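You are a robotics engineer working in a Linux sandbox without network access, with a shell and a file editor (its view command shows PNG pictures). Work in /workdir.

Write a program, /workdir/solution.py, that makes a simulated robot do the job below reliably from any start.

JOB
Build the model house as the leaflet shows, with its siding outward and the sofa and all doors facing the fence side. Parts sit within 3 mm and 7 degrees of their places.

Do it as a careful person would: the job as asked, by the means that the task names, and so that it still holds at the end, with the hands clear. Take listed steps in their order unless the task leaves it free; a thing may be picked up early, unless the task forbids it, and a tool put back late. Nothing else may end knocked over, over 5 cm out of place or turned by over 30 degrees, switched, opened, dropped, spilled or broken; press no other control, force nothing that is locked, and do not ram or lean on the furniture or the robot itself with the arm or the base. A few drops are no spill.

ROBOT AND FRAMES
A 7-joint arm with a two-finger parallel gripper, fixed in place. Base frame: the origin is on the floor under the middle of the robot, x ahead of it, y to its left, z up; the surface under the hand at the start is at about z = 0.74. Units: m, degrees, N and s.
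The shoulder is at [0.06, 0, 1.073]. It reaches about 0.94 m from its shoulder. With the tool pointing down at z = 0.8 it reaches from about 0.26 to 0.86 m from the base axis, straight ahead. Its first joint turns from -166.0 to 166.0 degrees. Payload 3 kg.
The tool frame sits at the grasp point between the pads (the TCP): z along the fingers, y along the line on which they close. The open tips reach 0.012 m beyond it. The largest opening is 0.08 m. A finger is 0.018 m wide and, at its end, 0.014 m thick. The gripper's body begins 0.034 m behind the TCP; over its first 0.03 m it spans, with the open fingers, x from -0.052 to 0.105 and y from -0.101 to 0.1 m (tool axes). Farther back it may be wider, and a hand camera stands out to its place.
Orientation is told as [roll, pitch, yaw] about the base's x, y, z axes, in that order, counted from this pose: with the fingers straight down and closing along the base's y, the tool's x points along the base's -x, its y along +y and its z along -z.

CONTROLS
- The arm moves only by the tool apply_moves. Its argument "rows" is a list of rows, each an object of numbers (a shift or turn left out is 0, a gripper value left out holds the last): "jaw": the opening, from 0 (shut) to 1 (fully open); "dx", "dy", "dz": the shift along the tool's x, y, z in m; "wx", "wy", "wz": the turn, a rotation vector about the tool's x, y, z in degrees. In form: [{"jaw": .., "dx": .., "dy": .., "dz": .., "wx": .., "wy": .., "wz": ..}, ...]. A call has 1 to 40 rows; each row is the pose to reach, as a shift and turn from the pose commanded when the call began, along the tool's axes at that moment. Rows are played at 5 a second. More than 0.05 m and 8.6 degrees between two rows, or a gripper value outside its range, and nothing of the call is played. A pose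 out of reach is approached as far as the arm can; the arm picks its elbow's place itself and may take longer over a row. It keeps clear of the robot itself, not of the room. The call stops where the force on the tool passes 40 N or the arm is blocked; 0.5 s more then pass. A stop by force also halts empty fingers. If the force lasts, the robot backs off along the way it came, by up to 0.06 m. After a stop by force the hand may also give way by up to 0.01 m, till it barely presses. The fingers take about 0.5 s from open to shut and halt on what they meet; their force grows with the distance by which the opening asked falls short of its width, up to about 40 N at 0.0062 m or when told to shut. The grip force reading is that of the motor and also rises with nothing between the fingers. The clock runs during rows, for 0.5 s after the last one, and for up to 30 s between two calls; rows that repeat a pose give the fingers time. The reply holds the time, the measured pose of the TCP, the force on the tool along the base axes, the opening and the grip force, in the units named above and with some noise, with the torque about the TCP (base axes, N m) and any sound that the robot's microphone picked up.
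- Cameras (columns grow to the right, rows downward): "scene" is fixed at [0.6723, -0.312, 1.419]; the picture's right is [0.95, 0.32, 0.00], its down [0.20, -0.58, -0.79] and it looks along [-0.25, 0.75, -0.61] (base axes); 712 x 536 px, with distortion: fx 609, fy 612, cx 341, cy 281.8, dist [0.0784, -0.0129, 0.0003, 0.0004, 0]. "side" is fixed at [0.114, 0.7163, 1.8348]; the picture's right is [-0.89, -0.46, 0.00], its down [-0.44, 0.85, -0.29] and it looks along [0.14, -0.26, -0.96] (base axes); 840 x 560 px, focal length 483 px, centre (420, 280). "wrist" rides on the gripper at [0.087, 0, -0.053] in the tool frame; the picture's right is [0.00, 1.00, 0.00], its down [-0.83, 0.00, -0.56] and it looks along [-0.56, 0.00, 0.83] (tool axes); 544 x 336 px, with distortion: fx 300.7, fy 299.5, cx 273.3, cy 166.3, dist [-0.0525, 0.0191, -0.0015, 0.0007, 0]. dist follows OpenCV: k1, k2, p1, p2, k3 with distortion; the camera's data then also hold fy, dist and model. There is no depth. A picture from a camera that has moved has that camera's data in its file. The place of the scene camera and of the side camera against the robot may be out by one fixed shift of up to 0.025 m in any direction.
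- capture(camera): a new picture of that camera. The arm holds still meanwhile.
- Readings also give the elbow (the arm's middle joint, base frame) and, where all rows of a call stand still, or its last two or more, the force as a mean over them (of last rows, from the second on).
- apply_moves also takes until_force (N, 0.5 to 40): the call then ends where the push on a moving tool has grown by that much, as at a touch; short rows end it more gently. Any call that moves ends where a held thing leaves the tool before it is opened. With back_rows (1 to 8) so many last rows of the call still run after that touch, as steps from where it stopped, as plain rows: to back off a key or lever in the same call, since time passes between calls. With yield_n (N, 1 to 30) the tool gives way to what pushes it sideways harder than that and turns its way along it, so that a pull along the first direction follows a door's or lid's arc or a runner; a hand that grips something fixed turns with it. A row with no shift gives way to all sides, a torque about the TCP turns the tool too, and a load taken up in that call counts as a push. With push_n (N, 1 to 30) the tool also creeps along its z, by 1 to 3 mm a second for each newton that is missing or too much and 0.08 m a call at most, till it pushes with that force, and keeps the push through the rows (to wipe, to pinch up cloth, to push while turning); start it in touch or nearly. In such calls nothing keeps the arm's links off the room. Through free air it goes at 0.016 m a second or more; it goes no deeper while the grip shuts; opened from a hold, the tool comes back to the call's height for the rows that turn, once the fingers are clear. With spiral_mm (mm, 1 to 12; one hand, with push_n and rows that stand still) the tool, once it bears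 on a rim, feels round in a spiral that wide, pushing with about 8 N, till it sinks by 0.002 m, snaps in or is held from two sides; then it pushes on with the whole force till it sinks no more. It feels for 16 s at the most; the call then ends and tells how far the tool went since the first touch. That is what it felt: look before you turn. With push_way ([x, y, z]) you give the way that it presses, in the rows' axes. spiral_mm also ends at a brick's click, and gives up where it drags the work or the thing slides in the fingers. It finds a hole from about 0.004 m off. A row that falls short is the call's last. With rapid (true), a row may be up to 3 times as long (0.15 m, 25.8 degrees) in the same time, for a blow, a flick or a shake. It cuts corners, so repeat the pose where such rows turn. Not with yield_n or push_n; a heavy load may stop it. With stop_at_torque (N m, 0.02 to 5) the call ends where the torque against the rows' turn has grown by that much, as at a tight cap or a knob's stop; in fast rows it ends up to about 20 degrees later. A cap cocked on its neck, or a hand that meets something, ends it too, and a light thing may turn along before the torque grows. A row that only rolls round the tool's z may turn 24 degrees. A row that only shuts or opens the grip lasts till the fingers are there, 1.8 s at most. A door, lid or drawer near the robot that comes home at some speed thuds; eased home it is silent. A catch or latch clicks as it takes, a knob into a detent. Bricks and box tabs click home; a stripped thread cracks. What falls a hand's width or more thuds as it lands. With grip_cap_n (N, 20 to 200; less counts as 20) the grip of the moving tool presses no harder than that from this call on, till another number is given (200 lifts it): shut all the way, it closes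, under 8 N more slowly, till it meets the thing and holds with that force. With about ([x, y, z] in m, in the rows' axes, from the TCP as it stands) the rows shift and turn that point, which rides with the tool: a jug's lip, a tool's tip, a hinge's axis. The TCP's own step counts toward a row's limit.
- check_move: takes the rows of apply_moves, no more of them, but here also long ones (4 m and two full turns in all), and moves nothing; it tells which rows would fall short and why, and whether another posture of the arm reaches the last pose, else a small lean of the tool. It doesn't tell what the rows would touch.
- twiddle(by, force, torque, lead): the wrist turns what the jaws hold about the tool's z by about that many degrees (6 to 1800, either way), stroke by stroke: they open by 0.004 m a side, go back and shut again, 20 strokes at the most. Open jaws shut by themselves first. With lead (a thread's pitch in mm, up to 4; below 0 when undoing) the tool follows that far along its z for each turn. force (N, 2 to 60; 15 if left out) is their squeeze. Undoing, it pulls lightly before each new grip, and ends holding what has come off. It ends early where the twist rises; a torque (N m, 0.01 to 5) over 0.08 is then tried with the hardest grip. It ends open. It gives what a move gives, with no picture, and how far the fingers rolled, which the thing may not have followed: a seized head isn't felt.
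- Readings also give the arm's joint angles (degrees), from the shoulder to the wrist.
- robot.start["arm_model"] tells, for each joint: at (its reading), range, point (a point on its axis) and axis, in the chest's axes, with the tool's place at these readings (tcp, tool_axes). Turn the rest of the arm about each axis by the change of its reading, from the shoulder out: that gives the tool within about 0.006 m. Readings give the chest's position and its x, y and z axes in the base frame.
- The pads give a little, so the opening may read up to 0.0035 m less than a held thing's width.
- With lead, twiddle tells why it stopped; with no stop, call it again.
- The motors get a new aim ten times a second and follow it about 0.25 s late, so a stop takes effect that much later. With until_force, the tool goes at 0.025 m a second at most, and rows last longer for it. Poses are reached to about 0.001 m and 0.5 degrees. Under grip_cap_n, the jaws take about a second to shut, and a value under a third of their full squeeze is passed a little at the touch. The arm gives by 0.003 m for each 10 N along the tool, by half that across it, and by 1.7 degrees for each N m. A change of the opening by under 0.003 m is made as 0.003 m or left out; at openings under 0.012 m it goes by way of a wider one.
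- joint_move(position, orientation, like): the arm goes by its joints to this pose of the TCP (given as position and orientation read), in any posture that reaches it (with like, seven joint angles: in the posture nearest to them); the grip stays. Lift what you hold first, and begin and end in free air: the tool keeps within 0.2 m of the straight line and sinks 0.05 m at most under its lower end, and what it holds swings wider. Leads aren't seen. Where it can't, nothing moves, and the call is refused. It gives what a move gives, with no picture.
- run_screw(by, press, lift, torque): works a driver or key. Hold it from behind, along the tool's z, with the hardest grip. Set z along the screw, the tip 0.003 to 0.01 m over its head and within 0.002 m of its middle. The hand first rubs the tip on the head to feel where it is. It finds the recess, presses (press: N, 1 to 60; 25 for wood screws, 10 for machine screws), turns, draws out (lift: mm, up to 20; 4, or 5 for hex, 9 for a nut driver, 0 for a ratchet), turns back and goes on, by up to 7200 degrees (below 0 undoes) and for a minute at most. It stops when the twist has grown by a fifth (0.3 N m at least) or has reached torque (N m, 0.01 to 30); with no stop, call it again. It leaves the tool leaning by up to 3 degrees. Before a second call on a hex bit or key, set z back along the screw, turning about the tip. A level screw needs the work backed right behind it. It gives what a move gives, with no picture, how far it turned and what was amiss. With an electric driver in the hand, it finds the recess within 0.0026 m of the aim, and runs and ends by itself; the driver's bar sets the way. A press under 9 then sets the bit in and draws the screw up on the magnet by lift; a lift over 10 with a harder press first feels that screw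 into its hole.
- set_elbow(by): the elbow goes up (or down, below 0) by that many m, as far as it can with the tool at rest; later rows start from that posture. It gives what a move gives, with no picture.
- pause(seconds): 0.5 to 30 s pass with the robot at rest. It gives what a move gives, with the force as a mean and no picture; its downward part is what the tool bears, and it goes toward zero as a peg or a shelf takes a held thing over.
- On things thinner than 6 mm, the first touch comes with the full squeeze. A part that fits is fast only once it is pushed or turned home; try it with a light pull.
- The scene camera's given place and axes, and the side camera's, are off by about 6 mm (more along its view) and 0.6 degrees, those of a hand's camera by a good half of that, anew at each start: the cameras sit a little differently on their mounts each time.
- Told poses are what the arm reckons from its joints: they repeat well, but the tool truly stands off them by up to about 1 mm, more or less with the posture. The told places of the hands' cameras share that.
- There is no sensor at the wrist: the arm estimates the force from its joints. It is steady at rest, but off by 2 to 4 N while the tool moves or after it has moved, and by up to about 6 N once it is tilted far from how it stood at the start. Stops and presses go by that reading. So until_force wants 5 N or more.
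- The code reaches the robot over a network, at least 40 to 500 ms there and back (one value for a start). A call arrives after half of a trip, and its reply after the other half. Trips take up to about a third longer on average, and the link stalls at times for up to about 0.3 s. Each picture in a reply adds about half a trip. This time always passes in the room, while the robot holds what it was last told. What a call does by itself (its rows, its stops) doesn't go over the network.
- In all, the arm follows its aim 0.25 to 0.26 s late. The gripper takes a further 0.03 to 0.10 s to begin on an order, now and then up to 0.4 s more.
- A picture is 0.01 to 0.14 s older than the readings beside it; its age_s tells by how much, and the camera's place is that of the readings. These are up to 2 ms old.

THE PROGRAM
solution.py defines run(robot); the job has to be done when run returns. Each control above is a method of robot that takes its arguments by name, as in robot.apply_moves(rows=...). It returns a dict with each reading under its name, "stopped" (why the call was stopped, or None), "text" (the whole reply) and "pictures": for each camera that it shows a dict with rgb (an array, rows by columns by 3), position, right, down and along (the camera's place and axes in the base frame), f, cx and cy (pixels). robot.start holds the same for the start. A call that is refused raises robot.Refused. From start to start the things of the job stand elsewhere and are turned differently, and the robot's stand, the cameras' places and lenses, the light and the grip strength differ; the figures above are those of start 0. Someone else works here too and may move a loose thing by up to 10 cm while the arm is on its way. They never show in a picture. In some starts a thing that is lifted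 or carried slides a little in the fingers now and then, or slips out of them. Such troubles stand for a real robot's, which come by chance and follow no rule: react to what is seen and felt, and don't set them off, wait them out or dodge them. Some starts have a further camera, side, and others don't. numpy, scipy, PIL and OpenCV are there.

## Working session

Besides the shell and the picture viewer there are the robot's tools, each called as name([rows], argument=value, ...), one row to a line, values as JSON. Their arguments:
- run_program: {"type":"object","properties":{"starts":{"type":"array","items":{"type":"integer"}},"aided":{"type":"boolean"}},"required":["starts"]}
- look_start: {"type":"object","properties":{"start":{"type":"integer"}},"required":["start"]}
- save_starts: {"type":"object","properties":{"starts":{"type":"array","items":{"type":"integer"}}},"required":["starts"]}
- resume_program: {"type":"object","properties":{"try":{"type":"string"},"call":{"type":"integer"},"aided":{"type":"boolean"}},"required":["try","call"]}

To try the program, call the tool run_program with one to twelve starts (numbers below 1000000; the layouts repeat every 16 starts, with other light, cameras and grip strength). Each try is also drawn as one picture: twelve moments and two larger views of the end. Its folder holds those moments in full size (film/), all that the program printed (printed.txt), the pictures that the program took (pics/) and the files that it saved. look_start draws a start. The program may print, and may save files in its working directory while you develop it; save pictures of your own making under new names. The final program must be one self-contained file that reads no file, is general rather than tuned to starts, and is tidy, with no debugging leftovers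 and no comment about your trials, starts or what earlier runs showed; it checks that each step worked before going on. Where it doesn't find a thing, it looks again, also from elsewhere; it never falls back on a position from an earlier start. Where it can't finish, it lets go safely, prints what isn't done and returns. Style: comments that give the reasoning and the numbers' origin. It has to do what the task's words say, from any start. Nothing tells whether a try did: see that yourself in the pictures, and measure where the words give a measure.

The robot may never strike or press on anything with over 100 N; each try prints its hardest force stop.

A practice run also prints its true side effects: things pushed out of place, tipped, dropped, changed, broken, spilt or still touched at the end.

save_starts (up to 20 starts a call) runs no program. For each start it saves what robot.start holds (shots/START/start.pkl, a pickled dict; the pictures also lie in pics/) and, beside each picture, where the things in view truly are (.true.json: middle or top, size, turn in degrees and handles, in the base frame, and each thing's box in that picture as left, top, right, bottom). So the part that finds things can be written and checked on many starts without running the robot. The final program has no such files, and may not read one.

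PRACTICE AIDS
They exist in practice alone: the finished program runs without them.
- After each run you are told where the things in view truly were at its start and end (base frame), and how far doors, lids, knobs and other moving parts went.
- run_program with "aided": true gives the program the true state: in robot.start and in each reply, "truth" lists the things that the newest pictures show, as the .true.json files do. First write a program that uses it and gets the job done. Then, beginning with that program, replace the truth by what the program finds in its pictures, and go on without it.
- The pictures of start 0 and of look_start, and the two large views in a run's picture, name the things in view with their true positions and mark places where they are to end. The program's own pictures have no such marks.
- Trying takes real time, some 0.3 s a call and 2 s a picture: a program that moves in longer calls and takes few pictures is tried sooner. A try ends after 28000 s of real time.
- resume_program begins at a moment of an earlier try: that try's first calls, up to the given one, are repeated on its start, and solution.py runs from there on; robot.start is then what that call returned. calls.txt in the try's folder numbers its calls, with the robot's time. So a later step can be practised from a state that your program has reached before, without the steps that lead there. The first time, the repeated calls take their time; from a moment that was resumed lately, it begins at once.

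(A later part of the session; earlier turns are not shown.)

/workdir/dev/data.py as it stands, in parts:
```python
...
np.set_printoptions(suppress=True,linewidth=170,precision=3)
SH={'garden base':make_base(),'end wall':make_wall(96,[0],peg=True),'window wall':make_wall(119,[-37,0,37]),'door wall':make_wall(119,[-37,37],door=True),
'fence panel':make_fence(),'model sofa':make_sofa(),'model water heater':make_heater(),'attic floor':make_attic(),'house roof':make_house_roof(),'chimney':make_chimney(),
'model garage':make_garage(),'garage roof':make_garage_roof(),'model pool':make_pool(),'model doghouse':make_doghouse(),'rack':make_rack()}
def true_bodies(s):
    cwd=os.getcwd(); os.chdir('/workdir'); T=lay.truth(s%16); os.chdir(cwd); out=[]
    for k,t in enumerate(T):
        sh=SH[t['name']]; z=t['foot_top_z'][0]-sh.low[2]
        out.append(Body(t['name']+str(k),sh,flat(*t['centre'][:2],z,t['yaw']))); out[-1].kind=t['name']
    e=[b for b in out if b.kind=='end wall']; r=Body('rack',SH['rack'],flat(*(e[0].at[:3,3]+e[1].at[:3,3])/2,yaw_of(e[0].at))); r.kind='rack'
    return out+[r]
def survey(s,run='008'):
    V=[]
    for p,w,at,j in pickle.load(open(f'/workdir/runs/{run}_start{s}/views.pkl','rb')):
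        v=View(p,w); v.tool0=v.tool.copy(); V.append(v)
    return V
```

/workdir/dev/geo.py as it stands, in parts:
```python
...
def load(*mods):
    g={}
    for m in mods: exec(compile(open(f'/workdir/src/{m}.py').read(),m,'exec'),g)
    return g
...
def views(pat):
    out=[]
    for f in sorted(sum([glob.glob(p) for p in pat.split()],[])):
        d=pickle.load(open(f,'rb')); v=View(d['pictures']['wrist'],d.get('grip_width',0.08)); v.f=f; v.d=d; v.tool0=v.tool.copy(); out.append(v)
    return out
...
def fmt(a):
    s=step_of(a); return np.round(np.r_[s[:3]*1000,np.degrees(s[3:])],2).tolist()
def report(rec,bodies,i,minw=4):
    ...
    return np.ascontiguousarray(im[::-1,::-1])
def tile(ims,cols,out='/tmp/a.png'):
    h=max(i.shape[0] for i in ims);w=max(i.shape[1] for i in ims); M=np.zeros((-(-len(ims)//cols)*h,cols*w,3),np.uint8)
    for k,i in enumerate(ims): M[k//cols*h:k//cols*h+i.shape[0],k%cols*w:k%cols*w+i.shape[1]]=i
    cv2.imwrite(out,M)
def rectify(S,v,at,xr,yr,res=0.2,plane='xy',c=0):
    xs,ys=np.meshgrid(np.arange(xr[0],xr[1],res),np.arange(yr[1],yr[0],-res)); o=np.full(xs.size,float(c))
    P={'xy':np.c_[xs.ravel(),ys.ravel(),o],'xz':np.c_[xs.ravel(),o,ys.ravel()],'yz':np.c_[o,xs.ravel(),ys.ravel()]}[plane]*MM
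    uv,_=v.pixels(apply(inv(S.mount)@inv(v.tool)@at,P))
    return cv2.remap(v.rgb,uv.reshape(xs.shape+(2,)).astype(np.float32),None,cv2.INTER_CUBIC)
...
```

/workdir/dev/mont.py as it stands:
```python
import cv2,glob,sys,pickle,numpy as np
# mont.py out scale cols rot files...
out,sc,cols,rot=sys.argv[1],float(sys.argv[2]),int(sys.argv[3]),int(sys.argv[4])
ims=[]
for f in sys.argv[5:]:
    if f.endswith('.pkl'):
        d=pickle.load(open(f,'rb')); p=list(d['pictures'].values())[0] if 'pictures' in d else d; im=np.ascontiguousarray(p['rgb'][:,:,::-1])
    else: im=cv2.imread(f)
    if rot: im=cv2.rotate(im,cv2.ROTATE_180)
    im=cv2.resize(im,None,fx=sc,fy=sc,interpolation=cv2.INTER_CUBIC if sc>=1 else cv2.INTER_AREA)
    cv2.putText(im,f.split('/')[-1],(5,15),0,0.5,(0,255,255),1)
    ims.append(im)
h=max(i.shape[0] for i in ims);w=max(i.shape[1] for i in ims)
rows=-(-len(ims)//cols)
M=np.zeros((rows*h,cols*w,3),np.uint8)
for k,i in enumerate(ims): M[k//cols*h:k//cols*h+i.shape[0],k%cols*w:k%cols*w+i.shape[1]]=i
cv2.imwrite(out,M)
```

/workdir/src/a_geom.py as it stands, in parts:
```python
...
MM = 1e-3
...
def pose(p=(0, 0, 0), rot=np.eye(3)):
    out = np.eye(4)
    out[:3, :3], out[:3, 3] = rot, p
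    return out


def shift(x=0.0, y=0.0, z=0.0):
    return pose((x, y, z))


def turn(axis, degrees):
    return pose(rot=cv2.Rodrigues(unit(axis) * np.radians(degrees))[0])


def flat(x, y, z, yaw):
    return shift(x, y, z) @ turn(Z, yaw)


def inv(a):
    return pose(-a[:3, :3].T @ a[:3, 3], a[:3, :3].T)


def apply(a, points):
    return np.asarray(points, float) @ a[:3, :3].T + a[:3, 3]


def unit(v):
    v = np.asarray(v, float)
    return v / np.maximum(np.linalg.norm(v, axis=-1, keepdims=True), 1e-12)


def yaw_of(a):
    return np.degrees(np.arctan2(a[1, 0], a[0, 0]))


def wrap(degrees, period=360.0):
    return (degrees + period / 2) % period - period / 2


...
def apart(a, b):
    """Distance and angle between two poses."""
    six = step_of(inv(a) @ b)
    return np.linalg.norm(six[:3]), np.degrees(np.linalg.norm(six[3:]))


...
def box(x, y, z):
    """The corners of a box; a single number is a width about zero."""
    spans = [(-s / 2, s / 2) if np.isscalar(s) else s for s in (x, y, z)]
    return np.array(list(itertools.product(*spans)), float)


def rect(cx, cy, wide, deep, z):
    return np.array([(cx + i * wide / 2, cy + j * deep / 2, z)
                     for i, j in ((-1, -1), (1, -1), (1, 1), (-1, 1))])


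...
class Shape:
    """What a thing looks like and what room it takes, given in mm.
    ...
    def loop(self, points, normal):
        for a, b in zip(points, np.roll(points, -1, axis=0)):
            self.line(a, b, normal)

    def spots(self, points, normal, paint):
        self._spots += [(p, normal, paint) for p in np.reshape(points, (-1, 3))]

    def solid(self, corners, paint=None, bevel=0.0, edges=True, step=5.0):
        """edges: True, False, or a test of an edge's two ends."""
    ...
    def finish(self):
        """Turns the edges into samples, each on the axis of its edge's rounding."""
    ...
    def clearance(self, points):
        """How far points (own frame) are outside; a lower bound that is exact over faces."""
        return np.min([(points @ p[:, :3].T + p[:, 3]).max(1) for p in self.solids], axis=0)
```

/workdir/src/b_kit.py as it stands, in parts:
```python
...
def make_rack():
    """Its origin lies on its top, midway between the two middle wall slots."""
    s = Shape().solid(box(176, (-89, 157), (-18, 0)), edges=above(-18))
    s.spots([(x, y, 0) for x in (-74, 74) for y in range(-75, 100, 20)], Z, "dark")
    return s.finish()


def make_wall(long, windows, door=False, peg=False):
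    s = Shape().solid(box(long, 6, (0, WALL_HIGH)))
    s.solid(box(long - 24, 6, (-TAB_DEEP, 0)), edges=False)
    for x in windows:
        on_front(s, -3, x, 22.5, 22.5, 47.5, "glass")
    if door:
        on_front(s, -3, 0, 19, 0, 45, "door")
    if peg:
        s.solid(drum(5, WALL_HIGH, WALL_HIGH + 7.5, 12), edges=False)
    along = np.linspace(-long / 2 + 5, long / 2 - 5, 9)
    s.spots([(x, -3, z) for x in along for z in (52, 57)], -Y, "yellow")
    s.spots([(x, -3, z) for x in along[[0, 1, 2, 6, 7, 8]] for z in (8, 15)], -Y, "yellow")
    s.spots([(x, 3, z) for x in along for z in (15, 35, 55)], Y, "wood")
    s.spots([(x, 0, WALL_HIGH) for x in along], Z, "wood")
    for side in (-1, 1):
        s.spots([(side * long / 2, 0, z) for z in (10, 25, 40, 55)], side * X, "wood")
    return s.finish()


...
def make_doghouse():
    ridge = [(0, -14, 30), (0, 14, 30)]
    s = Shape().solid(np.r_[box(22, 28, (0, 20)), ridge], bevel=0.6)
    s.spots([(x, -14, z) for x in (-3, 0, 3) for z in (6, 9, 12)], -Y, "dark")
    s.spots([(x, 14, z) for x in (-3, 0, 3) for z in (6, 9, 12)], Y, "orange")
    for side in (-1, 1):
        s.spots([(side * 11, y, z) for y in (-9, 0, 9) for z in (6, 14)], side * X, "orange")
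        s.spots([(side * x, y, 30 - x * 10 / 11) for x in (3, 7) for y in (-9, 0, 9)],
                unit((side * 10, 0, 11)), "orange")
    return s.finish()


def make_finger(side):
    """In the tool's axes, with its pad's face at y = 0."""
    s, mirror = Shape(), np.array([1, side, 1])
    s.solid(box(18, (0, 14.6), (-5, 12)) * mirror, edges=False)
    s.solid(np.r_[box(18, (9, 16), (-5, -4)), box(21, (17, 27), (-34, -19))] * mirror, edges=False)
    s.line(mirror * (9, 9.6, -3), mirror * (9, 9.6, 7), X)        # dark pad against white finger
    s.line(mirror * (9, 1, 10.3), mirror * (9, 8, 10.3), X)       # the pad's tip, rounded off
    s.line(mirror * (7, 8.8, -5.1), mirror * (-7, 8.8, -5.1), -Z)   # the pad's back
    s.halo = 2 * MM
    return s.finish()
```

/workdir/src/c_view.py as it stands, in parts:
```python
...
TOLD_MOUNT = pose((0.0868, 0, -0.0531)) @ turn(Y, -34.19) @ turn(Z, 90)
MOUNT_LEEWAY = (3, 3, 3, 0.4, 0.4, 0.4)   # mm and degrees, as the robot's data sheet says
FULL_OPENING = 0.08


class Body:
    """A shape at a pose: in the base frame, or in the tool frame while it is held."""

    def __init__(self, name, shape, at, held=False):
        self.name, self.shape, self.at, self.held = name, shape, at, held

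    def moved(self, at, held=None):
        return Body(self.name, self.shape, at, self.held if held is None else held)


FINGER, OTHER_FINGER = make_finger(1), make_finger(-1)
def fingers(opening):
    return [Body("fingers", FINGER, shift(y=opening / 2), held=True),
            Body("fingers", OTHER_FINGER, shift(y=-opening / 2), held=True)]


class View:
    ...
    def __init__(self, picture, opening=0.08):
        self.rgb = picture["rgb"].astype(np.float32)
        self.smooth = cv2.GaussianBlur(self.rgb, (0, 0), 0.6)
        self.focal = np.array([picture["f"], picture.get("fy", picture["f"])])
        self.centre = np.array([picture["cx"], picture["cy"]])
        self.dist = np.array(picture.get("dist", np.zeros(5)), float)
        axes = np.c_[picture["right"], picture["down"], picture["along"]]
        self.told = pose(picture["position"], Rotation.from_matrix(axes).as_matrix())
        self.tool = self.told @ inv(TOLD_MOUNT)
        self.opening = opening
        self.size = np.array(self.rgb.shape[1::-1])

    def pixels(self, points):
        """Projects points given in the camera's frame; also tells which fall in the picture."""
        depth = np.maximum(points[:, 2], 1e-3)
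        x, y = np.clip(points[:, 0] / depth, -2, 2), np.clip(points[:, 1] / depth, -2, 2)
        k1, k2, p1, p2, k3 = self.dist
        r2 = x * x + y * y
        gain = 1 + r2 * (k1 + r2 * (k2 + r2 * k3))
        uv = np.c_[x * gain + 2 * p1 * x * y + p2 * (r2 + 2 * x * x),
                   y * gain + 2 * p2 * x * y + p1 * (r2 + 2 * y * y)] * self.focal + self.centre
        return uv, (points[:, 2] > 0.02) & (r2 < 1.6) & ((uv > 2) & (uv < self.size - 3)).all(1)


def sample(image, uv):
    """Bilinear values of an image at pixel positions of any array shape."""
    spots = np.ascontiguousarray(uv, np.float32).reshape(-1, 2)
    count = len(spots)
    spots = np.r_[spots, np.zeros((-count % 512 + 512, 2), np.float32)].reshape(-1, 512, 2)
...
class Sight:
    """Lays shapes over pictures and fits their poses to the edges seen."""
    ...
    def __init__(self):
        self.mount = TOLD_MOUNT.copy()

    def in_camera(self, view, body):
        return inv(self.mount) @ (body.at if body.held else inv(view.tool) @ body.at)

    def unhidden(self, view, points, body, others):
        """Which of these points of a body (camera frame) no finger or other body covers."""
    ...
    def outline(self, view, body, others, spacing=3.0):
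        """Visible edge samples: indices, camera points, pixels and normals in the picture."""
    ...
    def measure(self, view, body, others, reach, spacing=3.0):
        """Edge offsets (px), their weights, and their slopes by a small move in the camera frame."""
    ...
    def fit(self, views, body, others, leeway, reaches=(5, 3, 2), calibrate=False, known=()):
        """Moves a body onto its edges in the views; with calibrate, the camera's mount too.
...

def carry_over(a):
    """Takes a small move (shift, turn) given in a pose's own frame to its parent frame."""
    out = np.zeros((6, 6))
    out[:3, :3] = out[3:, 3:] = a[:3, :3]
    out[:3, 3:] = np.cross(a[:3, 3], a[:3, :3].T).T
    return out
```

```bash
cd /workdir; sed -i 's/(9, 9.6, -3), mirror \* (9, 9.6, 7), X)  /(9, 9.35, -3), mirror * (9, 9.35, 7), X)/; s/(9, 1, 10.3), mirror \* (9, 8, 10.3), X)  /(9, 1, 10.15), mirror * (9, 8, 10.15), X)/; s/(7, 8.8, -5.1), mirror \* (-7, 8.8, -5.1)/(7, 8.55, -5.1), mirror * (-7, 8.55, -5.1)/' src/b_kit.py
cat > /tmp/col.py <<'E'
exec(open('/workdir/dev/data.py').read())
import collections
cal=pickle.load(open('/tmp/cal.pkl','rb')); C=collections.defaultdict(list); out={}
def feat(c): l=np.log(c+6); return np.stack([l[...,0]-l[...,1],l[...,2]-l[...,1],l.mean(-1)],-1)
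for s in range(12):
    V=survey(s); B=true_bodies(s); S=Sight(); S.mount=cal[s][0]; B[0].at=cal[s][1]
    B[0],_=S.fit(V,B[0],B,(10,10,1,0.2,0.2,3),reaches=(4,2),calibrate=True,known=fingers(0.08))
    F=np.concatenate([feat(v.smooth[:250:4,::4]).reshape(-1,3) for v in V[8:]]); g=F[(np.abs(F[:,:2])<0.25).all(1)&(F[:,2]>np.log(60))]; white=np.median(g,0)
    line=''
    for i,b in enumerate(B[1:],1):
        best=[]
        for flip in (0,180):
            c,_=S.fit(V,b.moved(b.at@turn(Z,flip)),B,(3,3,0.7,0.3,0.3,2),reaches=(3,2)); 
            o=[S.measure(v,c,B,2) for v in V]; off=np.concatenate([x[1] for x in o]); w=np.concatenate([x[2] for x in o]); best.append(((w*np.exp(-off**2/2)).mean(),c))
        k=int(best[1][0]>best[0][0]+0.01); best[k][1].kind=b.kind; B[i]=best[k][1]; line+=' %s%.2f/%.2f'%(b.kind.replace('model ','')[:3],best[0][0],best[1][0])
    print(s,np.round(white,2),line)
    for v in V:
        f=feat(v.smooth)-white
        for b in B:
            at=S.in_camera(v,b); sh=b.shape; P=apply(at,sh.spot_points); uv,ok=v.pixels(P); ok&=-(unit(P)*(sh.spot_normals@at[:3,:3].T)).sum(1)>0.35
            ok[ok]=S.unhidden(v,P[ok],b,B)
            for p,c in zip(sh.spot_paints[ok],sample(f,uv[ok])): C[p,getattr(b,'kind','base')].append(c)
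        P=apply(S.in_camera(v,B[0]),np.array([(x,y,-20) for x in range(-200,400,40) for y in (-200,-160,-130,130)])*MM); uv,ok=v.pixels(P); ok[ok]=S.unhidden(v,P[ok],Body('t',FINGER,shift(z=-5)),B); C['table',s]+=list(sample(f,uv[ok]))
    out[s]=(S.mount,white,[(b.name,getattr(b,'kind','garden base'),b.at) for b in B])
pickle.dump(out,open('/workdir/dev/cal008.pkl','wb'))
for k in sorted(C,key=str):
    c=np.array(C[k]); print(k,len(c),*['[%.2f %.2f %.2f]'%tuple(np.percentile(c[:,j],[10,50,90])) for j in range(3)])
E
python /tmp/col.py
```

```text
0 [ 0.03 -0.08  4.87]  end0.88/0.85 end0.92/0.93 win0.92/0.90 doo0.92/0.58 fen0.74/0.74 fen0.75/0.75 sof0.85/0.47 wat0.51/0.51 att0.76/0.77 hou0.86/0.77 chi0.83/0.84 gar0.81/0.78 gar0.86/0.87 poo0.81/0.81 dog0.84/0.83 rac0.81/0.54
1 [-0.02 -0.06  4.72]  end0.76/0.74 end0.84/0.85 win0.88/0.86 doo0.88/0.91 fen0.80/0.80 fen0.73/0.74 sof0.79/0.55 wat0.46/0.46 att0.68/0.68 hou0.84/0.79 chi0.81/0.80 gar0.84/0.87 gar0.83/0.82 poo0.77/0.78 dog0.87/0.87 rac0.70/0.42
2 [-0.01 -0.07  4.77]  end0.87/0.83 end0.91/0.91 win0.91/0.91 doo0.94/0.80 fen0.72/0.71 fen0.72/0.73 sof0.80/0.58 wat0.54/0.53 att0.75/0.75 hou0.89/0.82 chi0.81/0.84 gar0.73/0.66 gar0.79/0.79 poo0.83/0.83 dog0.87/0.88 rac0.78/0.46
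3 [ 0.02 -0.08  4.83]  end0.85/0.84 end0.85/0.87 win0.89/0.86 doo0.91/0.82 fen0.71/0.67 fen0.72/0.72 sof0.79/0.55 wat0.53/0.54 att0.75/0.74 hou0.82/0.75 chi0.82/0.81 gar0.65/0.57 gar0.79/0.79 poo0.79/0.78 dog0.74/0.75 rac0.79/0.50
4 [ 0.01 -0.05  4.97]  end0.76/0.70 end0.79/0.77 win0.88/0.87 doo0.89/0.90 fen0.70/0.71 fen0.65/0.63 sof0.73/0.50 wat0.44/0.43 att0.74/0.75 hou0.84/0.75 chi0.82/0.82 gar0.73/0.73 gar0.72/0.72 poo0.73/0.73 dog0.87/0.87 rac0.67/0.39
5 [ 0.03 -0.07  4.85]  end0.83/0.79 end0.90/0.90 win0.90/0.89 doo0.93/0.82 fen0.78/0.79 fen0.76/0.76 sof0.83/0.58 wat0.58/0.56 att0.71/0.71 hou0.88/0.81 chi0.84/0.83 gar0.82/0.82 gar0.72/0.71 poo0.81/0.82 dog0.90/0.91 rac0.80/0.50
6 [ 0.05 -0.08  4.77]  end0.78/0.70 end0.89/0.87 win0.92/0.86 doo0.93/0.92 fen0.70/0.71 fen0.71/0.71 sof0.79/0.50 wat0.61/0.61 att0.73/0.73 hou0.81/0.74 chi0.88/0.87 gar0.81/0.80 gar0.83/0.84 poo0.78/0.79 dog0.90/0.91 rac0.77/0.46
7 [-0.01 -0.06  4.71]  end0.82/0.83 end0.87/0.84 win0.87/0.81 doo0.88/0.83 fen0.65/0.65 fen0.69/0.69 sof0.80/0.49 wat0.53/0.53 att0.75/0.75 hou0.85/0.76 chi0.83/0.84 gar0.76/0.77 gar0.79/0.79 poo0.77/0.77 dog0.91/0.90 rac0.72/0.47
8 [ 0.04 -0.06  4.64]  end0.90/0.83 end0.91/0.86 win0.92/0.80 doo0.94/0.88 fen0.76/0.77 fen0.78/0.78 sof0.89/0.58 wat0.59/0.54 att0.76/0.77 hou0.87/0.80 chi0.82/0.83 gar0.78/0.67 gar0.77/0.76 poo0.75/0.85 dog0.83/0.86 rac0.73/0.45
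9 [ 0.09 -0.12  4.76]  end0.76/0.73 end0.81/0.80 win0.83/0.79 doo0.87/0.79 fen0.67/0.68 fen0.63/0.62 sof0.77/0.59 wat0.46/0.46 att0.66/0.67 hou0.81/0.74 chi0.87/0.87 gar0.72/0.71 gar0.69/0.68 poo0.74/0.74 dog0.65/0.66 rac0.75/0.45
10 [ 0.07 -0.1   4.79]  end0.87/0.87 end0.90/0.89 win0.93/0.94 doo0.92/0.84 fen0.80/0.80 fen0.77/0.73 sof0.80/0.56 wat0.54/0.58 att0.78/0.79 hou0.86/0.76 chi0.84/0.86 gar0.71/0.63 gar0.78/0.78 poo0.84/0.84 dog0.91/0.90 rac0.73/0.51
11 [ 0.11 -0.11  4.64]  end0.80/0.78 end0.90/0.89 win0.91/0.89 doo0.93/0.82 fen0.76/0.75 fen0.75/0.78 sof0.83/0.52 wat0.56/0.57 att0.76/0.76 hou0.86/0.76 chi0.83/0.82 gar0.91/0.84 gar0.80/0.80 poo0.87/0.86 dog0.58/0.57 rac0.71/0.45
('table', 0) 340 [-0.01 0.00 0.01] [-0.01 -0.00 0.01] [-0.16 -0.01 0.17]
('table', 1) 297 [-0.01 0.00 0.01] [-0.02 -0.00 0.01] [-0.17 -0.02 0.19]
('table', 10) 298 [-0.01 0.00 0.01] [-0.01 -0.00 0.01] [-0.16 -0.02 0.15]
('table', 11) 304 [-0.01 -0.00 0.01] [-0.01 -0.00 0.01] [-0.17 0.02 0.24]
('table', 2) 304 [-0.01 0.00 0.02] [-0.02 -0.00 0.01] [-0.16 -0.02 0.15]
('table', 3) 318 [-0.01 0.00 0.01] [-0.01 -0.00 0.01] [-0.18 0.01 0.17]
('table', 4) 290 [-0.00 0.00 0.02] [-0.02 -0.01 0.00] [-0.28 -0.06 0.08]
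('table', 5) 324 [-0.01 0.00 0.01] [-0.02 -0.00 0.01] [-0.21 -0.00 0.14]
('table', 6) 353 [-0.03 0.00 0.02] [-0.08 -0.00 0.03] [-0.38 0.05 0.35]
('table', 7) 301 [-0.01 0.00 0.01] [-0.01 -0.00 0.01] [-0.14 0.04 0.19]
('table', 8) 319 [-0.01 0.00 0.02] [-0.02 -0.00 0.01] [-0.23 0.01 0.18]
('table', 9) 350 [-0.03 -0.00 0.02] [-0.03 -0.00 0.03] [-0.48 -0.04 0.26]
(np.str_('blue'), 'model sofa') 4203 [-0.51 -0.33 -0.17] [0.31 0.46 0.58] [-1.31 -0.89 -0.47]
(np.str_('brick'), 'chimney') 819 [0.17 0.20 0.23] [-0.19 -0.16 -0.12] [-1.09 -0.79 -0.60]
(np.str_('dark'), 'chimney') 611 [0.01 0.04 0.09] [-0.05 -0.00 0.03] [-1.22 -1.08 -0.91]
(np.str_('dark'), 'garage roof') 1653 [-0.05 -0.03 -0.00] [0.05 0.07 0.09] [-1.04 -0.93 -0.81]
(np.str_('dark'), 'model doghouse') 162 [0.25 0.48 0.60] [-0.62 -0.38 -0.11] [-1.83 -1.51 -0.98]
(np.str_('dark'), 'rack') 899 [-0.04 -0.03 -0.01] [0.04 0.06 0.07] [-0.71 -0.57 -0.43]
(np.str_('door'), 'door wall') 156 [0.82 1.21 1.30] [-0.13 -0.00 0.05] [-0.89 -0.73 -0.52]
(np.str_('glass'), 'door wall') 319 [-0.31 -0.23 -0.19] [0.17 0.21 0.27] [-0.42 -0.25 -0.07]
(np.str_('glass'), 'end wall') 385 [-0.32 -0.24 -0.19] [0.17 0.22 0.27] [-1.14 -0.88 -0.69]
(np.str_('glass'), 'window wall') 654 [-0.32 -0.23 -0.17] [0.16 0.21 0.27] [-1.02 -0.78 -0.55]
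(np.str_('green'), 'base') 2020 [-0.34 -0.33 -0.32] [-0.51 -0.49 -0.48] [-0.54 -0.45 -0.36]
(np.str_('grey'), 'base') 391 [-0.02 -0.01 0.00] [0.01 0.01 0.02] [-0.27 -0.18 -0.09]
(np.str_('grey'), 'model garage') 69 [-0.02 -0.01 0.00] [-0.00 0.02 0.03] [-0.25 -0.05 0.07]
(np.str_('orange'), 'model doghouse') 535 [0.48 0.59 0.64] [-0.87 -0.66 -0.39] [-0.95 -0.71 -0.29]
(np.str_('red'), 'house roof') 4986 [0.47 0.63 0.71] [-0.11 -0.06 -0.02] [-1.41 -1.12 -0.72]
(np.str_('steel'), 'model water heater') 406 [-0.04 -0.02 -0.00] [-0.00 0.03 0.06] [-0.69 -0.42 -0.11]
(np.str_('water'), 'model pool') 1216 [-0.95 -0.88 -0.31] [0.21 0.32 0.33] [-0.50 -0.36 0.01]
(np.str_('white'), 'fence panel') 2995 [-0.02 -0.00 0.01] [-0.00 0.02 0.03] [-0.59 -0.27 0.04]
(np.str_('wood'), 'attic floor') 3158 [0.16 0.19 0.21] [-0.34 -0.31 -0.27] [-0.70 -0.51 -0.36]
(np.str_('wood'), 'base') 748 [0.22 0.23 0.24] [-0.38 -0.37 -0.35] [-0.39 -0.32 -0.24]
(np.str_('wood'), 'door wall') 623 [0.07 0.17 0.19] [-0.46 -0.34 -0.24] [-0.84 -0.24 -0.04]
(np.str_('wood'), 'end wall') 1046 [0.12 0.15 0.19] [-0.45 -0.30 -0.25] [-1.03 -0.31 -0.07]
(np.str_('wood'), 'window wall') 469 [0.09 0.15 0.17] [-0.38 -0.30 -0.26] [-0.94 -0.36 -0.14]
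(np.str_('yellow'), 'door wall') 517 [0.05 0.07 0.08] [-0.49 -0.45 -0.35] [-0.08 0.11 0.23]
(np.str_('yellow'), 'end wall') 1088 [0.06 0.08 0.10] [-0.51 -0.48 -0.40] [-1.00 -0.15 0.01]
(np.str_('yellow'), 'model garage') 1101 [0.07 0.08 0.12] [-0.66 -0.47 -0.38] [-1.07 -0.25 -0.09]
(np.str_('yellow'), 'window wall') 583 [0.05 0.07 0.09] [-0.49 -0.45 -0.35] [-0.84 -0.17 0.03]
```

```bash
cd /workdir; cat >> dev/data.py <<'E'
def calibrated(s):
    m,white,L=pickle.load(open('/workdir/dev/cal008.pkl','rb'))[s]; S=Sight(); S.mount=m; B=[]
    for n,k,at in L: B.append(Body(n,SH[k],at)); B[-1].kind=k
    return survey(s),S,B,white
E
cat > /tmp/v.py <<'E'
exec(open('/workdir/dev/data.py').read())
V,S,B,white=calibrated(3)
lean=turn(X,90-30.5)
sh=Shape().solid(apply(lean,box(424,(0,310),(-3,0)))).finish()
at=B[0].at@flat(0.0615,0.2045,-0.02,-0.7)
V2=views('runs/002_start3/*leaf.pkl runs/003_start3/*leaf.pkl')
b,sp=S.fit(V+V2,Body('leaf',sh,at),B,(10,10,3,1,0.3,2),reaches=(8,5,3,2))
print(fmt(inv(B[0].at)@b.at),sp)
o=[S.measure(v,b,B,3) for v in V+V2]
rec=[(0,j,x[0],x[1],x[2],x[3]@carry_over(S.in_camera(v,b.moved(b.at@lean)))) for j,(x,v) in enumerate(zip(o,V+V2))]; report(rec,[b],0)
R=[]
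for v in V[4:8]+V2:
    im=rectify(S,v,b.at@lean,(-230,230),(-15,330),0.4)
    xs,ys=np.meshgrid(np.arange(-230,230,0.4),np.arange(330,-15,-0.4)); P=apply(S.in_camera(v,b.moved(b.at@lean)),np.c_[xs.ravel(),ys.ravel(),0*xs.ravel()]*MM)
    uv,ok=v.pixels(P); ok&=uv[:,1]<250; im[~ok.reshape(xs.shape)]=np.nan; R.append(im)
im=np.ascontiguousarray(np.clip(np.nan_to_num(np.nanmedian(R,0))*1.2,0,255).astype(np.uint8)[:,:,::-1])
for y in range(-200,230,50): cv2.putText(im,'|'+str(y),(int((y+230)/.4)-3,12),0,.45,(0,0,255))
for z in range(0,330,25): cv2.putText(im,'-'+str(z),(0,int((330-z)/.4)+4),0,.45,(0,0,255))
cv2.imwrite('/tmp/a.png',im)
E
python /tmp/v.py 2>/dev/null
```

```text
[60.3, 206.17, -17.11, 0.59, 0.02, -1.48] [0.049 0.057 0.035 0.017 0.024 0.021]
  [212.0, 159.9, 265.6] [212.0, 2.6, -1.5] w33/34 [-3.85, 0.09, 1.05]
  [-212.0, 159.9, 265.6] [-212.0, 2.6, -1.5] w13/13 [0.33, -0.01, 0.01]
  [-212.0, 0.0, 0.0] [-212.0, 157.3, 267.1] w354/354 [0.58, 0.02, 1.1]
  [212.0, 0.0, 0.0] [-212.0, 0.0, 0.0] w947/947 [-0.12, 0.33, 0.67]
  [212.0, 157.3, 267.1] [212.0, 0.0, 0.0] w426/431 [-1.55, -0.01, 1.98]
```

View /tmp/a.png

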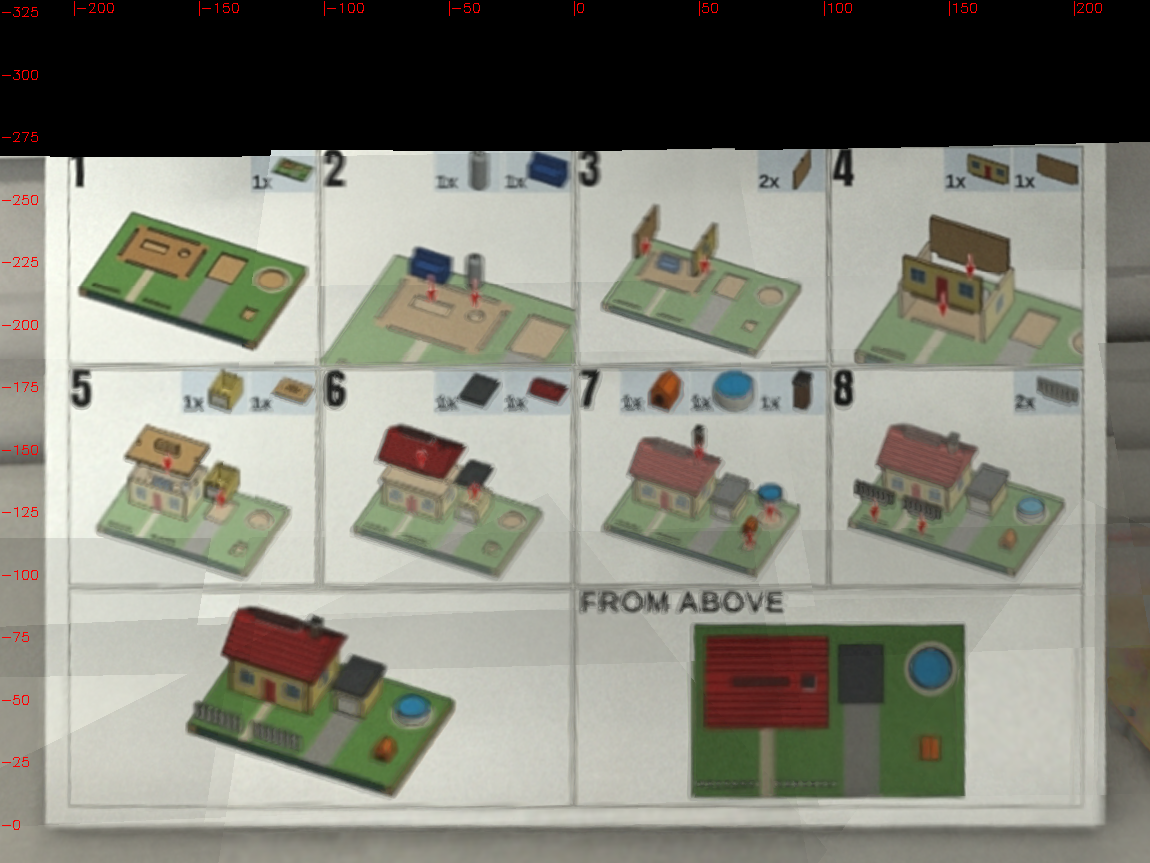

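```bash
cd /workdir; python - <<'E'
s=open('/workdir/src/b_kit.py').read()
s=s.replace('''def make_wall(''','''def make_leaflet():
    """A board that leans back from its foot, with all the room under it counted as solid."""
    lean = turn(X, 60)
    face = apply(lean, rect(0, 155, 424, 310, 0)) + 2 * Z
    s = Shape().solid(np.r_[face, face * [1, 1, 0], rect(0, 90, 424, 180, 0)], edges=False)
    s.loop(face, lean[:3, 2])
    s.loop(apply(lean, rect(102, 45.5, 108, 69, 0)) + 2 * Z, lean[:3, 2])   # the view from above
    printed = {"green": [(60, 27), (90, 27), (132, 20), (150, 40), (-62, 38), (-85, 22)],
               "red": [(60, 48), (60, 68), (90, 48), (90, 68), (-120, 72), (-105, 68)],
               "paper": [(x, y) for x in (-185, -25, 25, 185) for y in (25, 60)]}
    for paint, places in printed.items():
        s.spots(apply(lean, [(x, y, 0) for x, y in places]) + 2 * Z, lean[:3, 2], paint)
    return s.finish()


def make_wall(''')
s=s.replace('''-Y, "dark")
    s.spots([(x, 14, z)''','''-Y, "hole")
    s.spots([(x, 14, z)''')
s=s.replace('''Z, "dark")
    return s.finish()


def make_leaflet''','''Z, "slate")
    return s.finish()


def make_leaflet''')
open('/workdir/src/b_kit.py','w').write(s)

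s=open('/workdir/src/c_view.py').read()
s=s.replace('''class Body:''','''# Each paint against the bare table: log(red / green), log(blue / green) and log(brightness),
# then the spread of the three over lit and shaded faces.
PAINTS = {
    "green": (-0.33, -0.49, -0.45, 0.09, 0.10, 0.45), "wood": (0.19, -0.33, -0.45, 0.05, 0.07, 0.55),
    "yellow": (0.07, -0.50, -0.30, 0.045, 0.11, 0.70), "blue": (-0.33, 0.46, -0.90, 0.17, 0.14, 0.55),
    "brick": (0.20, -0.16, -0.80, 0.06, 0.06, 0.40), "dark": (0.00, 0.04, -0.98, 0.07, 0.07, 0.28),
    "slate": (-0.03, 0.06, -0.60, 0.04, 0.04, 0.28), "hole": (0.20, -0.10, -1.80, 0.20, 0.20, 0.45),
    "orange": (0.59, -0.70, -0.60, 0.13, 0.20, 0.45), "red": (0.63, -0.06, -1.05, 0.16, 0.09, 0.55),
    "door": (1.15, -0.02, -0.80, 0.28, 0.14, 0.60), "glass": (-0.24, 0.21, -0.55, 0.10, 0.09, 0.60),
    "water": (-0.80, 0.30, -0.35, 0.28, 0.10, 0.45), "steel": (-0.02, 0.03, -0.42, 0.04, 0.04, 0.25),
    "white": (0.00, 0.02, -0.10, 0.04, 0.04, 0.45), "grey": (-0.01, 0.015, -0.25, 0.05, 0.06, 0.45),
    "paper": (0.00, 0.02, 0.40, 0.05, 0.05, 0.30),
}


class Body:''',1)
s=s.replace('''        self.size = np.array(self.rgb.shape[1::-1])
''','''        self.size = np.array(self.rgb.shape[1::-1])
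        red, green, blue = cv2.split(np.log(self.smooth + 6))
        self.tint = np.dstack([red - green, blue - green, (red + green + blue) / 3])
        self._ridges = {}

    def ridges(self, slack):
        """For eight directions, how surely an edge across it lies within slack pixels."""
        if slack not in self._ridges:
            level = cv2.blur(self.smooth.mean(2), (7, 7))[..., None] + 40
            gx, gy = (cv2.Sobel(self.smooth, -1, i, 1 - i) / 8 * 100 / level for i in (1, 0))
            steps = np.array([np.linalg.norm(gx * np.cos(a) + gy * np.sin(a), axis=2)
                              for a in np.arange(8) * np.pi / 8])
            steps = np.maximum(steps - 1.5 * np.roll(steps, 4, axis=0) - 1, 0)
            disc = cv2.getStructuringElement(cv2.MORPH_ELLIPSE, (2 * slack - 1,) * 2)
            self._ridges[slack] = np.array([
                cv2.GaussianBlur(cv2.dilate(s / (s + 2), disc), (0, 0), 0.6 * slack) for s in steps], np.float16)
        return self._ridges[slack]
''')
s=s.replace('''        self.mount = TOLD_MOUNT.copy()
''','''        self.mount = TOLD_MOUNT.copy()
        self.table_tint = np.zeros(3)
''')
s=s.replace('''

def carry_over(a):''','''
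    def take_white(self, views):
        """The table is the commonest plain grey; its tint stands for the light and the camera."""
        tints = np.concatenate([v.tint[:FINGER_ROW:4, ::4].reshape(-1, 3) for v in views])
        for width in (0.25, 0.08):
            plain = (np.abs(tints - self.table_tint)[:, :2] < width).all(1) & (tints[:, 2] > np.log(45))
            self.table_tint = np.median(tints[plain], axis=0)

    def likeness(self, tints, paints):
        """From 0 to 1: how well tints (last axis) match a paint, or a row of paints."""
        known = np.array([PAINTS[p] for p in np.atleast_1d(paints)], np.float32).reshape(-1, 6)
        off = (tints - self.table_tint.astype(np.float32) - known[:, :3]) / known[:, 3:]
        return np.exp(-0.25 * (off * off).sum(-1))

    def spots_in_view(self, view, body, others):
        """Camera points and paints of the spots that the camera has a fair look at."""
        shape, at = body.shape, self.in_camera(view, body)
        points = apply(at, shape.spot_points)
        good = view.pixels(points)[1] & ((unit(points) * (shape.spot_normals @ at[:3, :3].T)).sum(1) < -0.25)
        good[good] = self.unhidden(view, points[good], body, others)
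        return points[good], shape.spot_paints[good]

    def paint_match(self, views, body, others):
        """The likeness of each spot in view, and the spots' paints."""
        seen = [(view, *self.spots_in_view(view, body, others)) for view in views]
        return (np.concatenate([self.likeness(sample(v.tint, v.pixels(points)[0]), paints)
                                for v, points, paints in seen]),
                np.concatenate([paints for _, _, paints in seen]))

    def quality(self, views, body, others):
        """The shares of its edges and of its paint that are where they should be."""
        found = [self.measure(view, body, others, 2) for view in views]
        edges = np.concatenate([weight * np.exp(-offset ** 2 / 2) for _, offset, weight, _ in found])
        paint, _ = self.paint_match(views, body, others)
        return edges.sum() / (len(edges) + 4), (paint.sum() + 0.5) / (len(paint) + 1)

    def search(self, views, body, others, starts, span, axes=(X, Y), keep=3):
        """Slides the body about each starting pose, along two axes; gives the best poses."""
        step = grid_step(body.shape)
        line = np.arange(-int(span / step), int(span / step) + 1) * step
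        grid = (line[:, None, None] * axes[0] + line[:, None] * axes[1]).reshape(-1, 3)
        found = []
        for start in starts:
            trial, sums = body.moved(start), np.zeros((4, len(grid)))
            for view in views:
                distance = np.linalg.norm(apply(self.in_camera(view, trial), body.shape.middle))
                slack = int(np.clip(0.5 * step * view.focal[0] / distance + 0.7, 1, 8))
                moves = grid @ self.in_camera(view, body.moved(np.eye(4)))[:3, :3].T
                _, edge_points, _, normal = self.outline(view, trial, others, spacing=1.5 + 2.5 * slack)
                spot_points, paints = self.spots_in_view(view, trial, others)
                points = np.r_[edge_points, spot_points]
                uv, inside = view.pixels((moves[:, None] + points).reshape(-1, 3))
                u, v = np.round(uv * inside[:, None]).astype(int).T.reshape(2, len(grid), len(points))
                inside, n = inside.reshape(u.shape), len(edge_points)
                way = np.round(np.arctan2(normal[:, 1], normal[:, 0]) * 8 / np.pi).astype(int) % 8
                edges = view.ridges(slack)[way, v[:, :n], u[:, :n]] * inside[:, :n].astype(float)
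                paint = self.likeness(view.tint[v[:, n:], u[:, n:]], paints) * inside[:, n:]
                sums += [edges.sum(1), inside[:, :n].sum(1), paint.sum(1), inside[:, n:].sum(1)]
            score = sums[0] / (sums[1] + 6) + (sums[2] + 0.5) / (sums[3] + 2)
            found.append((score.max(), pose(grid[score.argmax()]) @ start))
        best = []
        for _, at in sorted(found, key=lambda f: -f[0]):
            if len(best) < keep and all(apart(at, b)[0] > 2.5 * step or apart(at, b)[1] > 25 for b in best):
                best.append(at)
        return best


def grid_step(shape):
    return float(np.clip(shape.radius / 14, 1.5 * MM, 10 * MM))


def carry_over(a):''')
s=s.replace('''FULL_OPENING = 0.08
''','''FULL_OPENING = 0.08
FINGER_ROW = 245   # the fingers never reach above this row of the picture
''')
open('/workdir/src/c_view.py','w').write(s)
E
cat > src/d_find.py <<'E'
# ---------------------------------------------------------------- finding things

RESTING = (5, 5, 0.8, 0.25, 0.25, 6)   # leeway of a thing that stands on something level
CELL = 4 * MM


def yaws(shape, period=360.0):
    """Turns about z, so close together that the shape's rim moves by about one search step."""
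    count = int(np.ceil(np.radians(period) * shape.radius / grid_step(shape) / 1.6))
    return [turn(Z, period * k / count) for k in range(count)] or [np.eye(4)]


class Finder(Sight):
    """Finds shapes in pictures: first by their paint, then by their edges."""

    def stands_out(self, view, paint):
        likeness = self.likeness(view.tint, paint)
        if paint in ("steel", "white"):
            # Grey on the grey table is told from soft shadows by its sharp changes.
            grey = view.tint[..., 2]
            sharp = np.abs(cv2.GaussianBlur(grey, (0, 0), 1) - cv2.GaussianBlur(grey, (0, 0), 3))
            plain = self.likeness(view.tint * [1, 1, 0] + [0, 0, self.table_tint[2] + PAINTS[paint][2]], paint)
            return cv2.blur(np.minimum(sharp / 0.08, 1) * cv2.erode(plain, np.ones((5, 5))), (3, 3))
        return likeness

    def seeds(self, views, shape, paint, height, centre, span, others, count):
        """Places on a level plane where all views that look there see a patch of this paint."""
        line = np.arange(-span, span, CELL)
        cells = np.stack(np.meshgrid(centre[0] + line, centre[1] + line, [height]), -1).reshape(-1, 3)
        total, looks = np.zeros((2, len(cells)))
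        for view in views:
            uv, inside = view.pixels(apply(inv(view.tool @ self.mount), cells))
            inside &= uv[:, 1] < FINGER_ROW
            total[inside] += sample(self.stands_out(view, paint), uv[inside])
            looks += inside
        width = np.sort(shape.high - shape.low)[1] / CELL
        level = (total / (looks + 0.3)).reshape(len(line), -1)
        level = ndimage.gaussian_filter(level, width / 4)
        peaks = np.flatnonzero((level == ndimage.maximum_filter(level, max(width, 5))) & (level > 0.05))
        peaks = peaks[np.argsort(-level.ravel()[peaks])]
        for other in others:
            own = apply(inv(other.at), cells[peaks])
            peaks = peaks[other.shape.clearance(own) > 4 * MM]
        return cells[peaks[:count]]

    def best_views(self, views, point, count):
        """The nearest views that have a point well inside their picture."""
        ranked = []
        for view in views:
            own = apply(inv(view.tool @ self.mount), [point])
            (u, v), inside = (a[0] for a in view.pixels(own))
            edge = min(u, view.size[0] - u, v, FINGER_ROW + 40 - v)
            if inside and edge > 0:
                ranked.append((np.linalg.norm(own) + 0.3 * max(0, 1 - edge / 60), view))
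        return [view for _, view in sorted(ranked, key=lambda r: r[0])[:count]]

    def settle(self, views, body, others, poses, leeway):
        """Fits each rough pose; gives (merit, edge share, paint share, body), the best first."""
        out = []
        for at in poses:
            reaches = (8, 4, 2) if body.shape.radius > 0.06 else (4, 2)
            fitted, _ = self.fit(views, body.moved(at), others, leeway, reaches)
            edges, paint = self.quality(views, fitted, others)
            out.append((edges + paint, edges, paint, fitted))
        return sorted(out, key=lambda r: -r[0])
E
cat > /tmp/f.py <<'E'
exec(open('/workdir/dev/data.py').read())
exec(open('/workdir/src/d_find.py').read(),globals())
import time
K={'garden base':('green',360),'rack':('slate',180),'house roof':('red',360),'attic floor':('wood',180),'model garage':('yellow',360),'garage roof':('dark',180),'model pool':('water',0),
 'model sofa':('blue',360),'model doghouse':('orange',360),'chimney':('brick',90),'model water heater':('steel',0)}
LF=make_leaflet()
for s in map(int,sys.argv[1:]):
    V,S0,B,white=calibrated(s); S=Finder(); S.mount=S0.mount; S.take_white(V[8:]); V=V[:8]+V[11:]
    known=[]; t0=time.time(); print('start',s,np.round(S.table_tint-white,2))
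    for kind,(paint,period) in K.items():
        sh=SH[kind]; z=0.74-sh.low[2]; body=Body(kind,sh,np.eye(4)); t1=time.time()
        h=0.74+(sh.high[2]-sh.low[2])*(0.5 if sh.radius<0.1 else 1)
        seeds=S.seeds(V,sh,paint,h,B[0].at[:2,3],0.75,known,3 if paint!='steel' else 12); res=[]
        for k,p in enumerate(seeds):
            vs=S.best_views(V,p,3)
            if not vs: continue
            starts=[shift(p[0],p[1],z)@t@pose(-sh.middle*[1,1,0]) for t in yaws(sh,period)]
            r=S.settle(vs,body,known,S.search(vs,body,known,starts,0.012+0.2*sh.radius),RESTING); res.append((r[0],k,r[1:]))
            if r[0][0]>1.3 and paint!='steel': break
        res.sort(key=lambda r:-r[0][0]); (m,e,p,b),k,rest=res[0]; t=[x for x in B if x.kind==kind][0]
        d=np.linalg.norm(apply(b.at,sh.middle)-apply(t.at,sh.middle))*1000; dy=wrap(yaw_of(b.at)-yaw_of(t.at),period or 1e-9)
        print('  %-12s seed%d e%.2f p%.2f err %.1f %.1f | alt %s other %s  %.1fs'%(kind[-12:],k,e,p,d,dy,['%.2f'%x[0] for x in rest],['%.2f/%.2f'%x[0][1:3] for x in res[1:3]],time.time()-t1))
        known.append(b)
        if kind=='garden base':
            t1=time.time(); away=b.at@turn(Z,0 if b.at[:2,1]@b.at[:2,3]>0 else 180); lb=Body('leaflet',LF,np.eye(4)); vs=S.best_views(V,apply(away,[0,0.22,0.04]),4)
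            r=S.settle(vs,lb,known,S.search(vs,lb,known,[away@flat(0,0.2,-0.02,a) for a in range(-27,28,3)],0.15),RESTING); known.append(r[0][3])
            print('  leaflet e%.2f p%.2f'%r[0][1:3],fmt(inv(away)@r[0][3].at),['%.2f'%x[0] for x in r[1:]],'%.1fs'%(time.time()-t1))
        if kind=='rack': known+=[x for x in B if 'wall' in x.kind or 'fence' in x.kind]
E
python /tmp/f.py 0 6
```

```text
start 0 [-0.    0.   -0.01]
  garden base  seed0 e0.27 p0.50 err 72.9 -0.2 | alt ['0.74', '0.72'] other []  2.1s
  leaflet e0.89 p0.71 [-125.9, 160.59, -20.76, -0.74, -0.75, 4.78] ['0.85', '0.75'] 0.6s
  rack         seed2 e0.87 p0.25 err 1039.7 -87.0 | alt ['1.03', '1.02'] other ['0.34/0.63', '0.23/0.41']  1.3s
  house roof   seed0 e0.88 p0.84 err 0.4 0.2 | alt ['1.58', '1.12'] other []  1.1s
  attic floor  seed0 e0.73 p0.84 err 0.3 -0.0 | alt ['1.17', '1.01'] other []  0.7s
  model garage seed0 e0.81 p0.78 err 0.2 0.0 | alt ['1.32', '0.88'] other []  1.2s
  garage roof  seed0 e0.85 p0.91 err 0.4 -0.0 | alt ['1.34', '1.30'] other []  0.5s
  model pool   seed0 e0.85 p0.96 err 0.5 -0.0 | alt [] other []  0.4s
  model sofa   seed0 e0.86 p0.76 err 0.9 -0.3 | alt ['1.21', '1.14'] other []  2.4s
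  del doghouse seed0 e0.82 p0.64 err 0.2 -0.1 | alt ['1.33', '1.19'] other []  2.0s
  chimney      seed0 e0.77 p0.77 err 0.2 -2.0 | alt ['1.53', '1.21'] other []  0.9s
  water heater seed3 e0.48 p0.89 err 409.2 -0.0 | alt [] other ['0.49/0.81', '0.49/0.81']  1.9s
start 6 [-0.  0.  0.]
  garden base  seed1 e0.48 p0.91 err 6.7 -0.0 | alt ['0.75', '0.70'] other ['0.21/0.52']  3.6s
  leaflet e0.94 p0.72 [-44.36, 147.66, -17.39, -0.14, -0.11, 1.59] ['0.90', '0.76'] 0.5s
  rack         seed0 e0.34 p0.37 err 49.9 89.9 | alt ['0.64', '0.59'] other ['0.31/0.28', '0.22/0.29']  1.6s
  house roof   seed0 e0.81 p0.86 err 0.2 -0.0 | alt ['1.60', '1.12'] other []  1.3s
  attic floor  seed0 e0.68 p0.89 err 0.2 -0.2 | alt ['1.01', '1.01'] other []  1.0s
  model garage seed0 e0.80 p0.77 err 0.5 -179.9 | alt ['1.56', '0.93'] other []  1.4s
  garage roof  seed0 e0.81 p0.90 err 0.2 -0.0 | alt ['1.41', '1.24'] other []  0.7s
  model pool   seed0 e0.84 p0.95 err 1.3 0.0 | alt [] other []  0.6s
  model sofa   seed0 e0.77 p0.74 err 0.1 0.1 | alt ['1.16', '0.97'] other []  1.7s
  del doghouse seed0 e0.87 p0.72 err 0.1 -180.0 | alt ['1.46', '1.46'] other []  1.0s
  chimney      seed1 e0.47 p0.30 err 629.2 25.6 | alt ['0.70', '0.62'] other ['0.46/0.30', '0.40/0.29']  0.6s
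  water heater seed4 e0.39 p0.79 err 368.3 -0.0 | alt [] other ['0.34/0.70', '0.28/0.55']  1.2s
```

```bash
cd /workdir; cat > /tmp/v.py <<'E'
exec(open('/workdir/dev/data.py').read())
exec(open('/workdir/src/d_find.py').read(),globals())
ims=[]
for s in range(12):
    V,S0,B,white=calibrated(s); S=Finder(); S.mount=S0.mount; b=[x for x in B if 'heater' in x.kind][0]
    vs=S.best_views(V[:8],b.at[:3,3],3)
    for v in (vs+vs+vs)[:3]:
        c=v.pixels(apply(S.in_camera(v,b),[b.shape.middle]))[0][0]
        im=cv2.resize(cv2.getRectSubPix(v.rgb,(56,56),tuple(map(float,c))),None,fx=3,fy=3,interpolation=cv2.INTER_CUBIC); ims.append(np.clip(im[::-1,::-1,::-1]*1.3,0,255).astype(np.uint8))
tile(ims,9)
E
python /tmp/v.py; python dev/mont.py /tmp/b.png 1.3 2 1 runs/004_start3/00[67]_*.pkl; python - <<'E'
import cv2,numpy as np
a=cv2.imread('/tmp/a.png');b=cv2.imread('/tmp/b.png'); M=np.zeros((a.shape[0]+b.shape[0],a.shape[1],3),np.uint8); M[:a.shape[0]]=a; M[a.shape[0]:,:b.shape[1]]=b; cv2.imwrite('/tmp/a.png',M)
E
```

```text
(no output)
```

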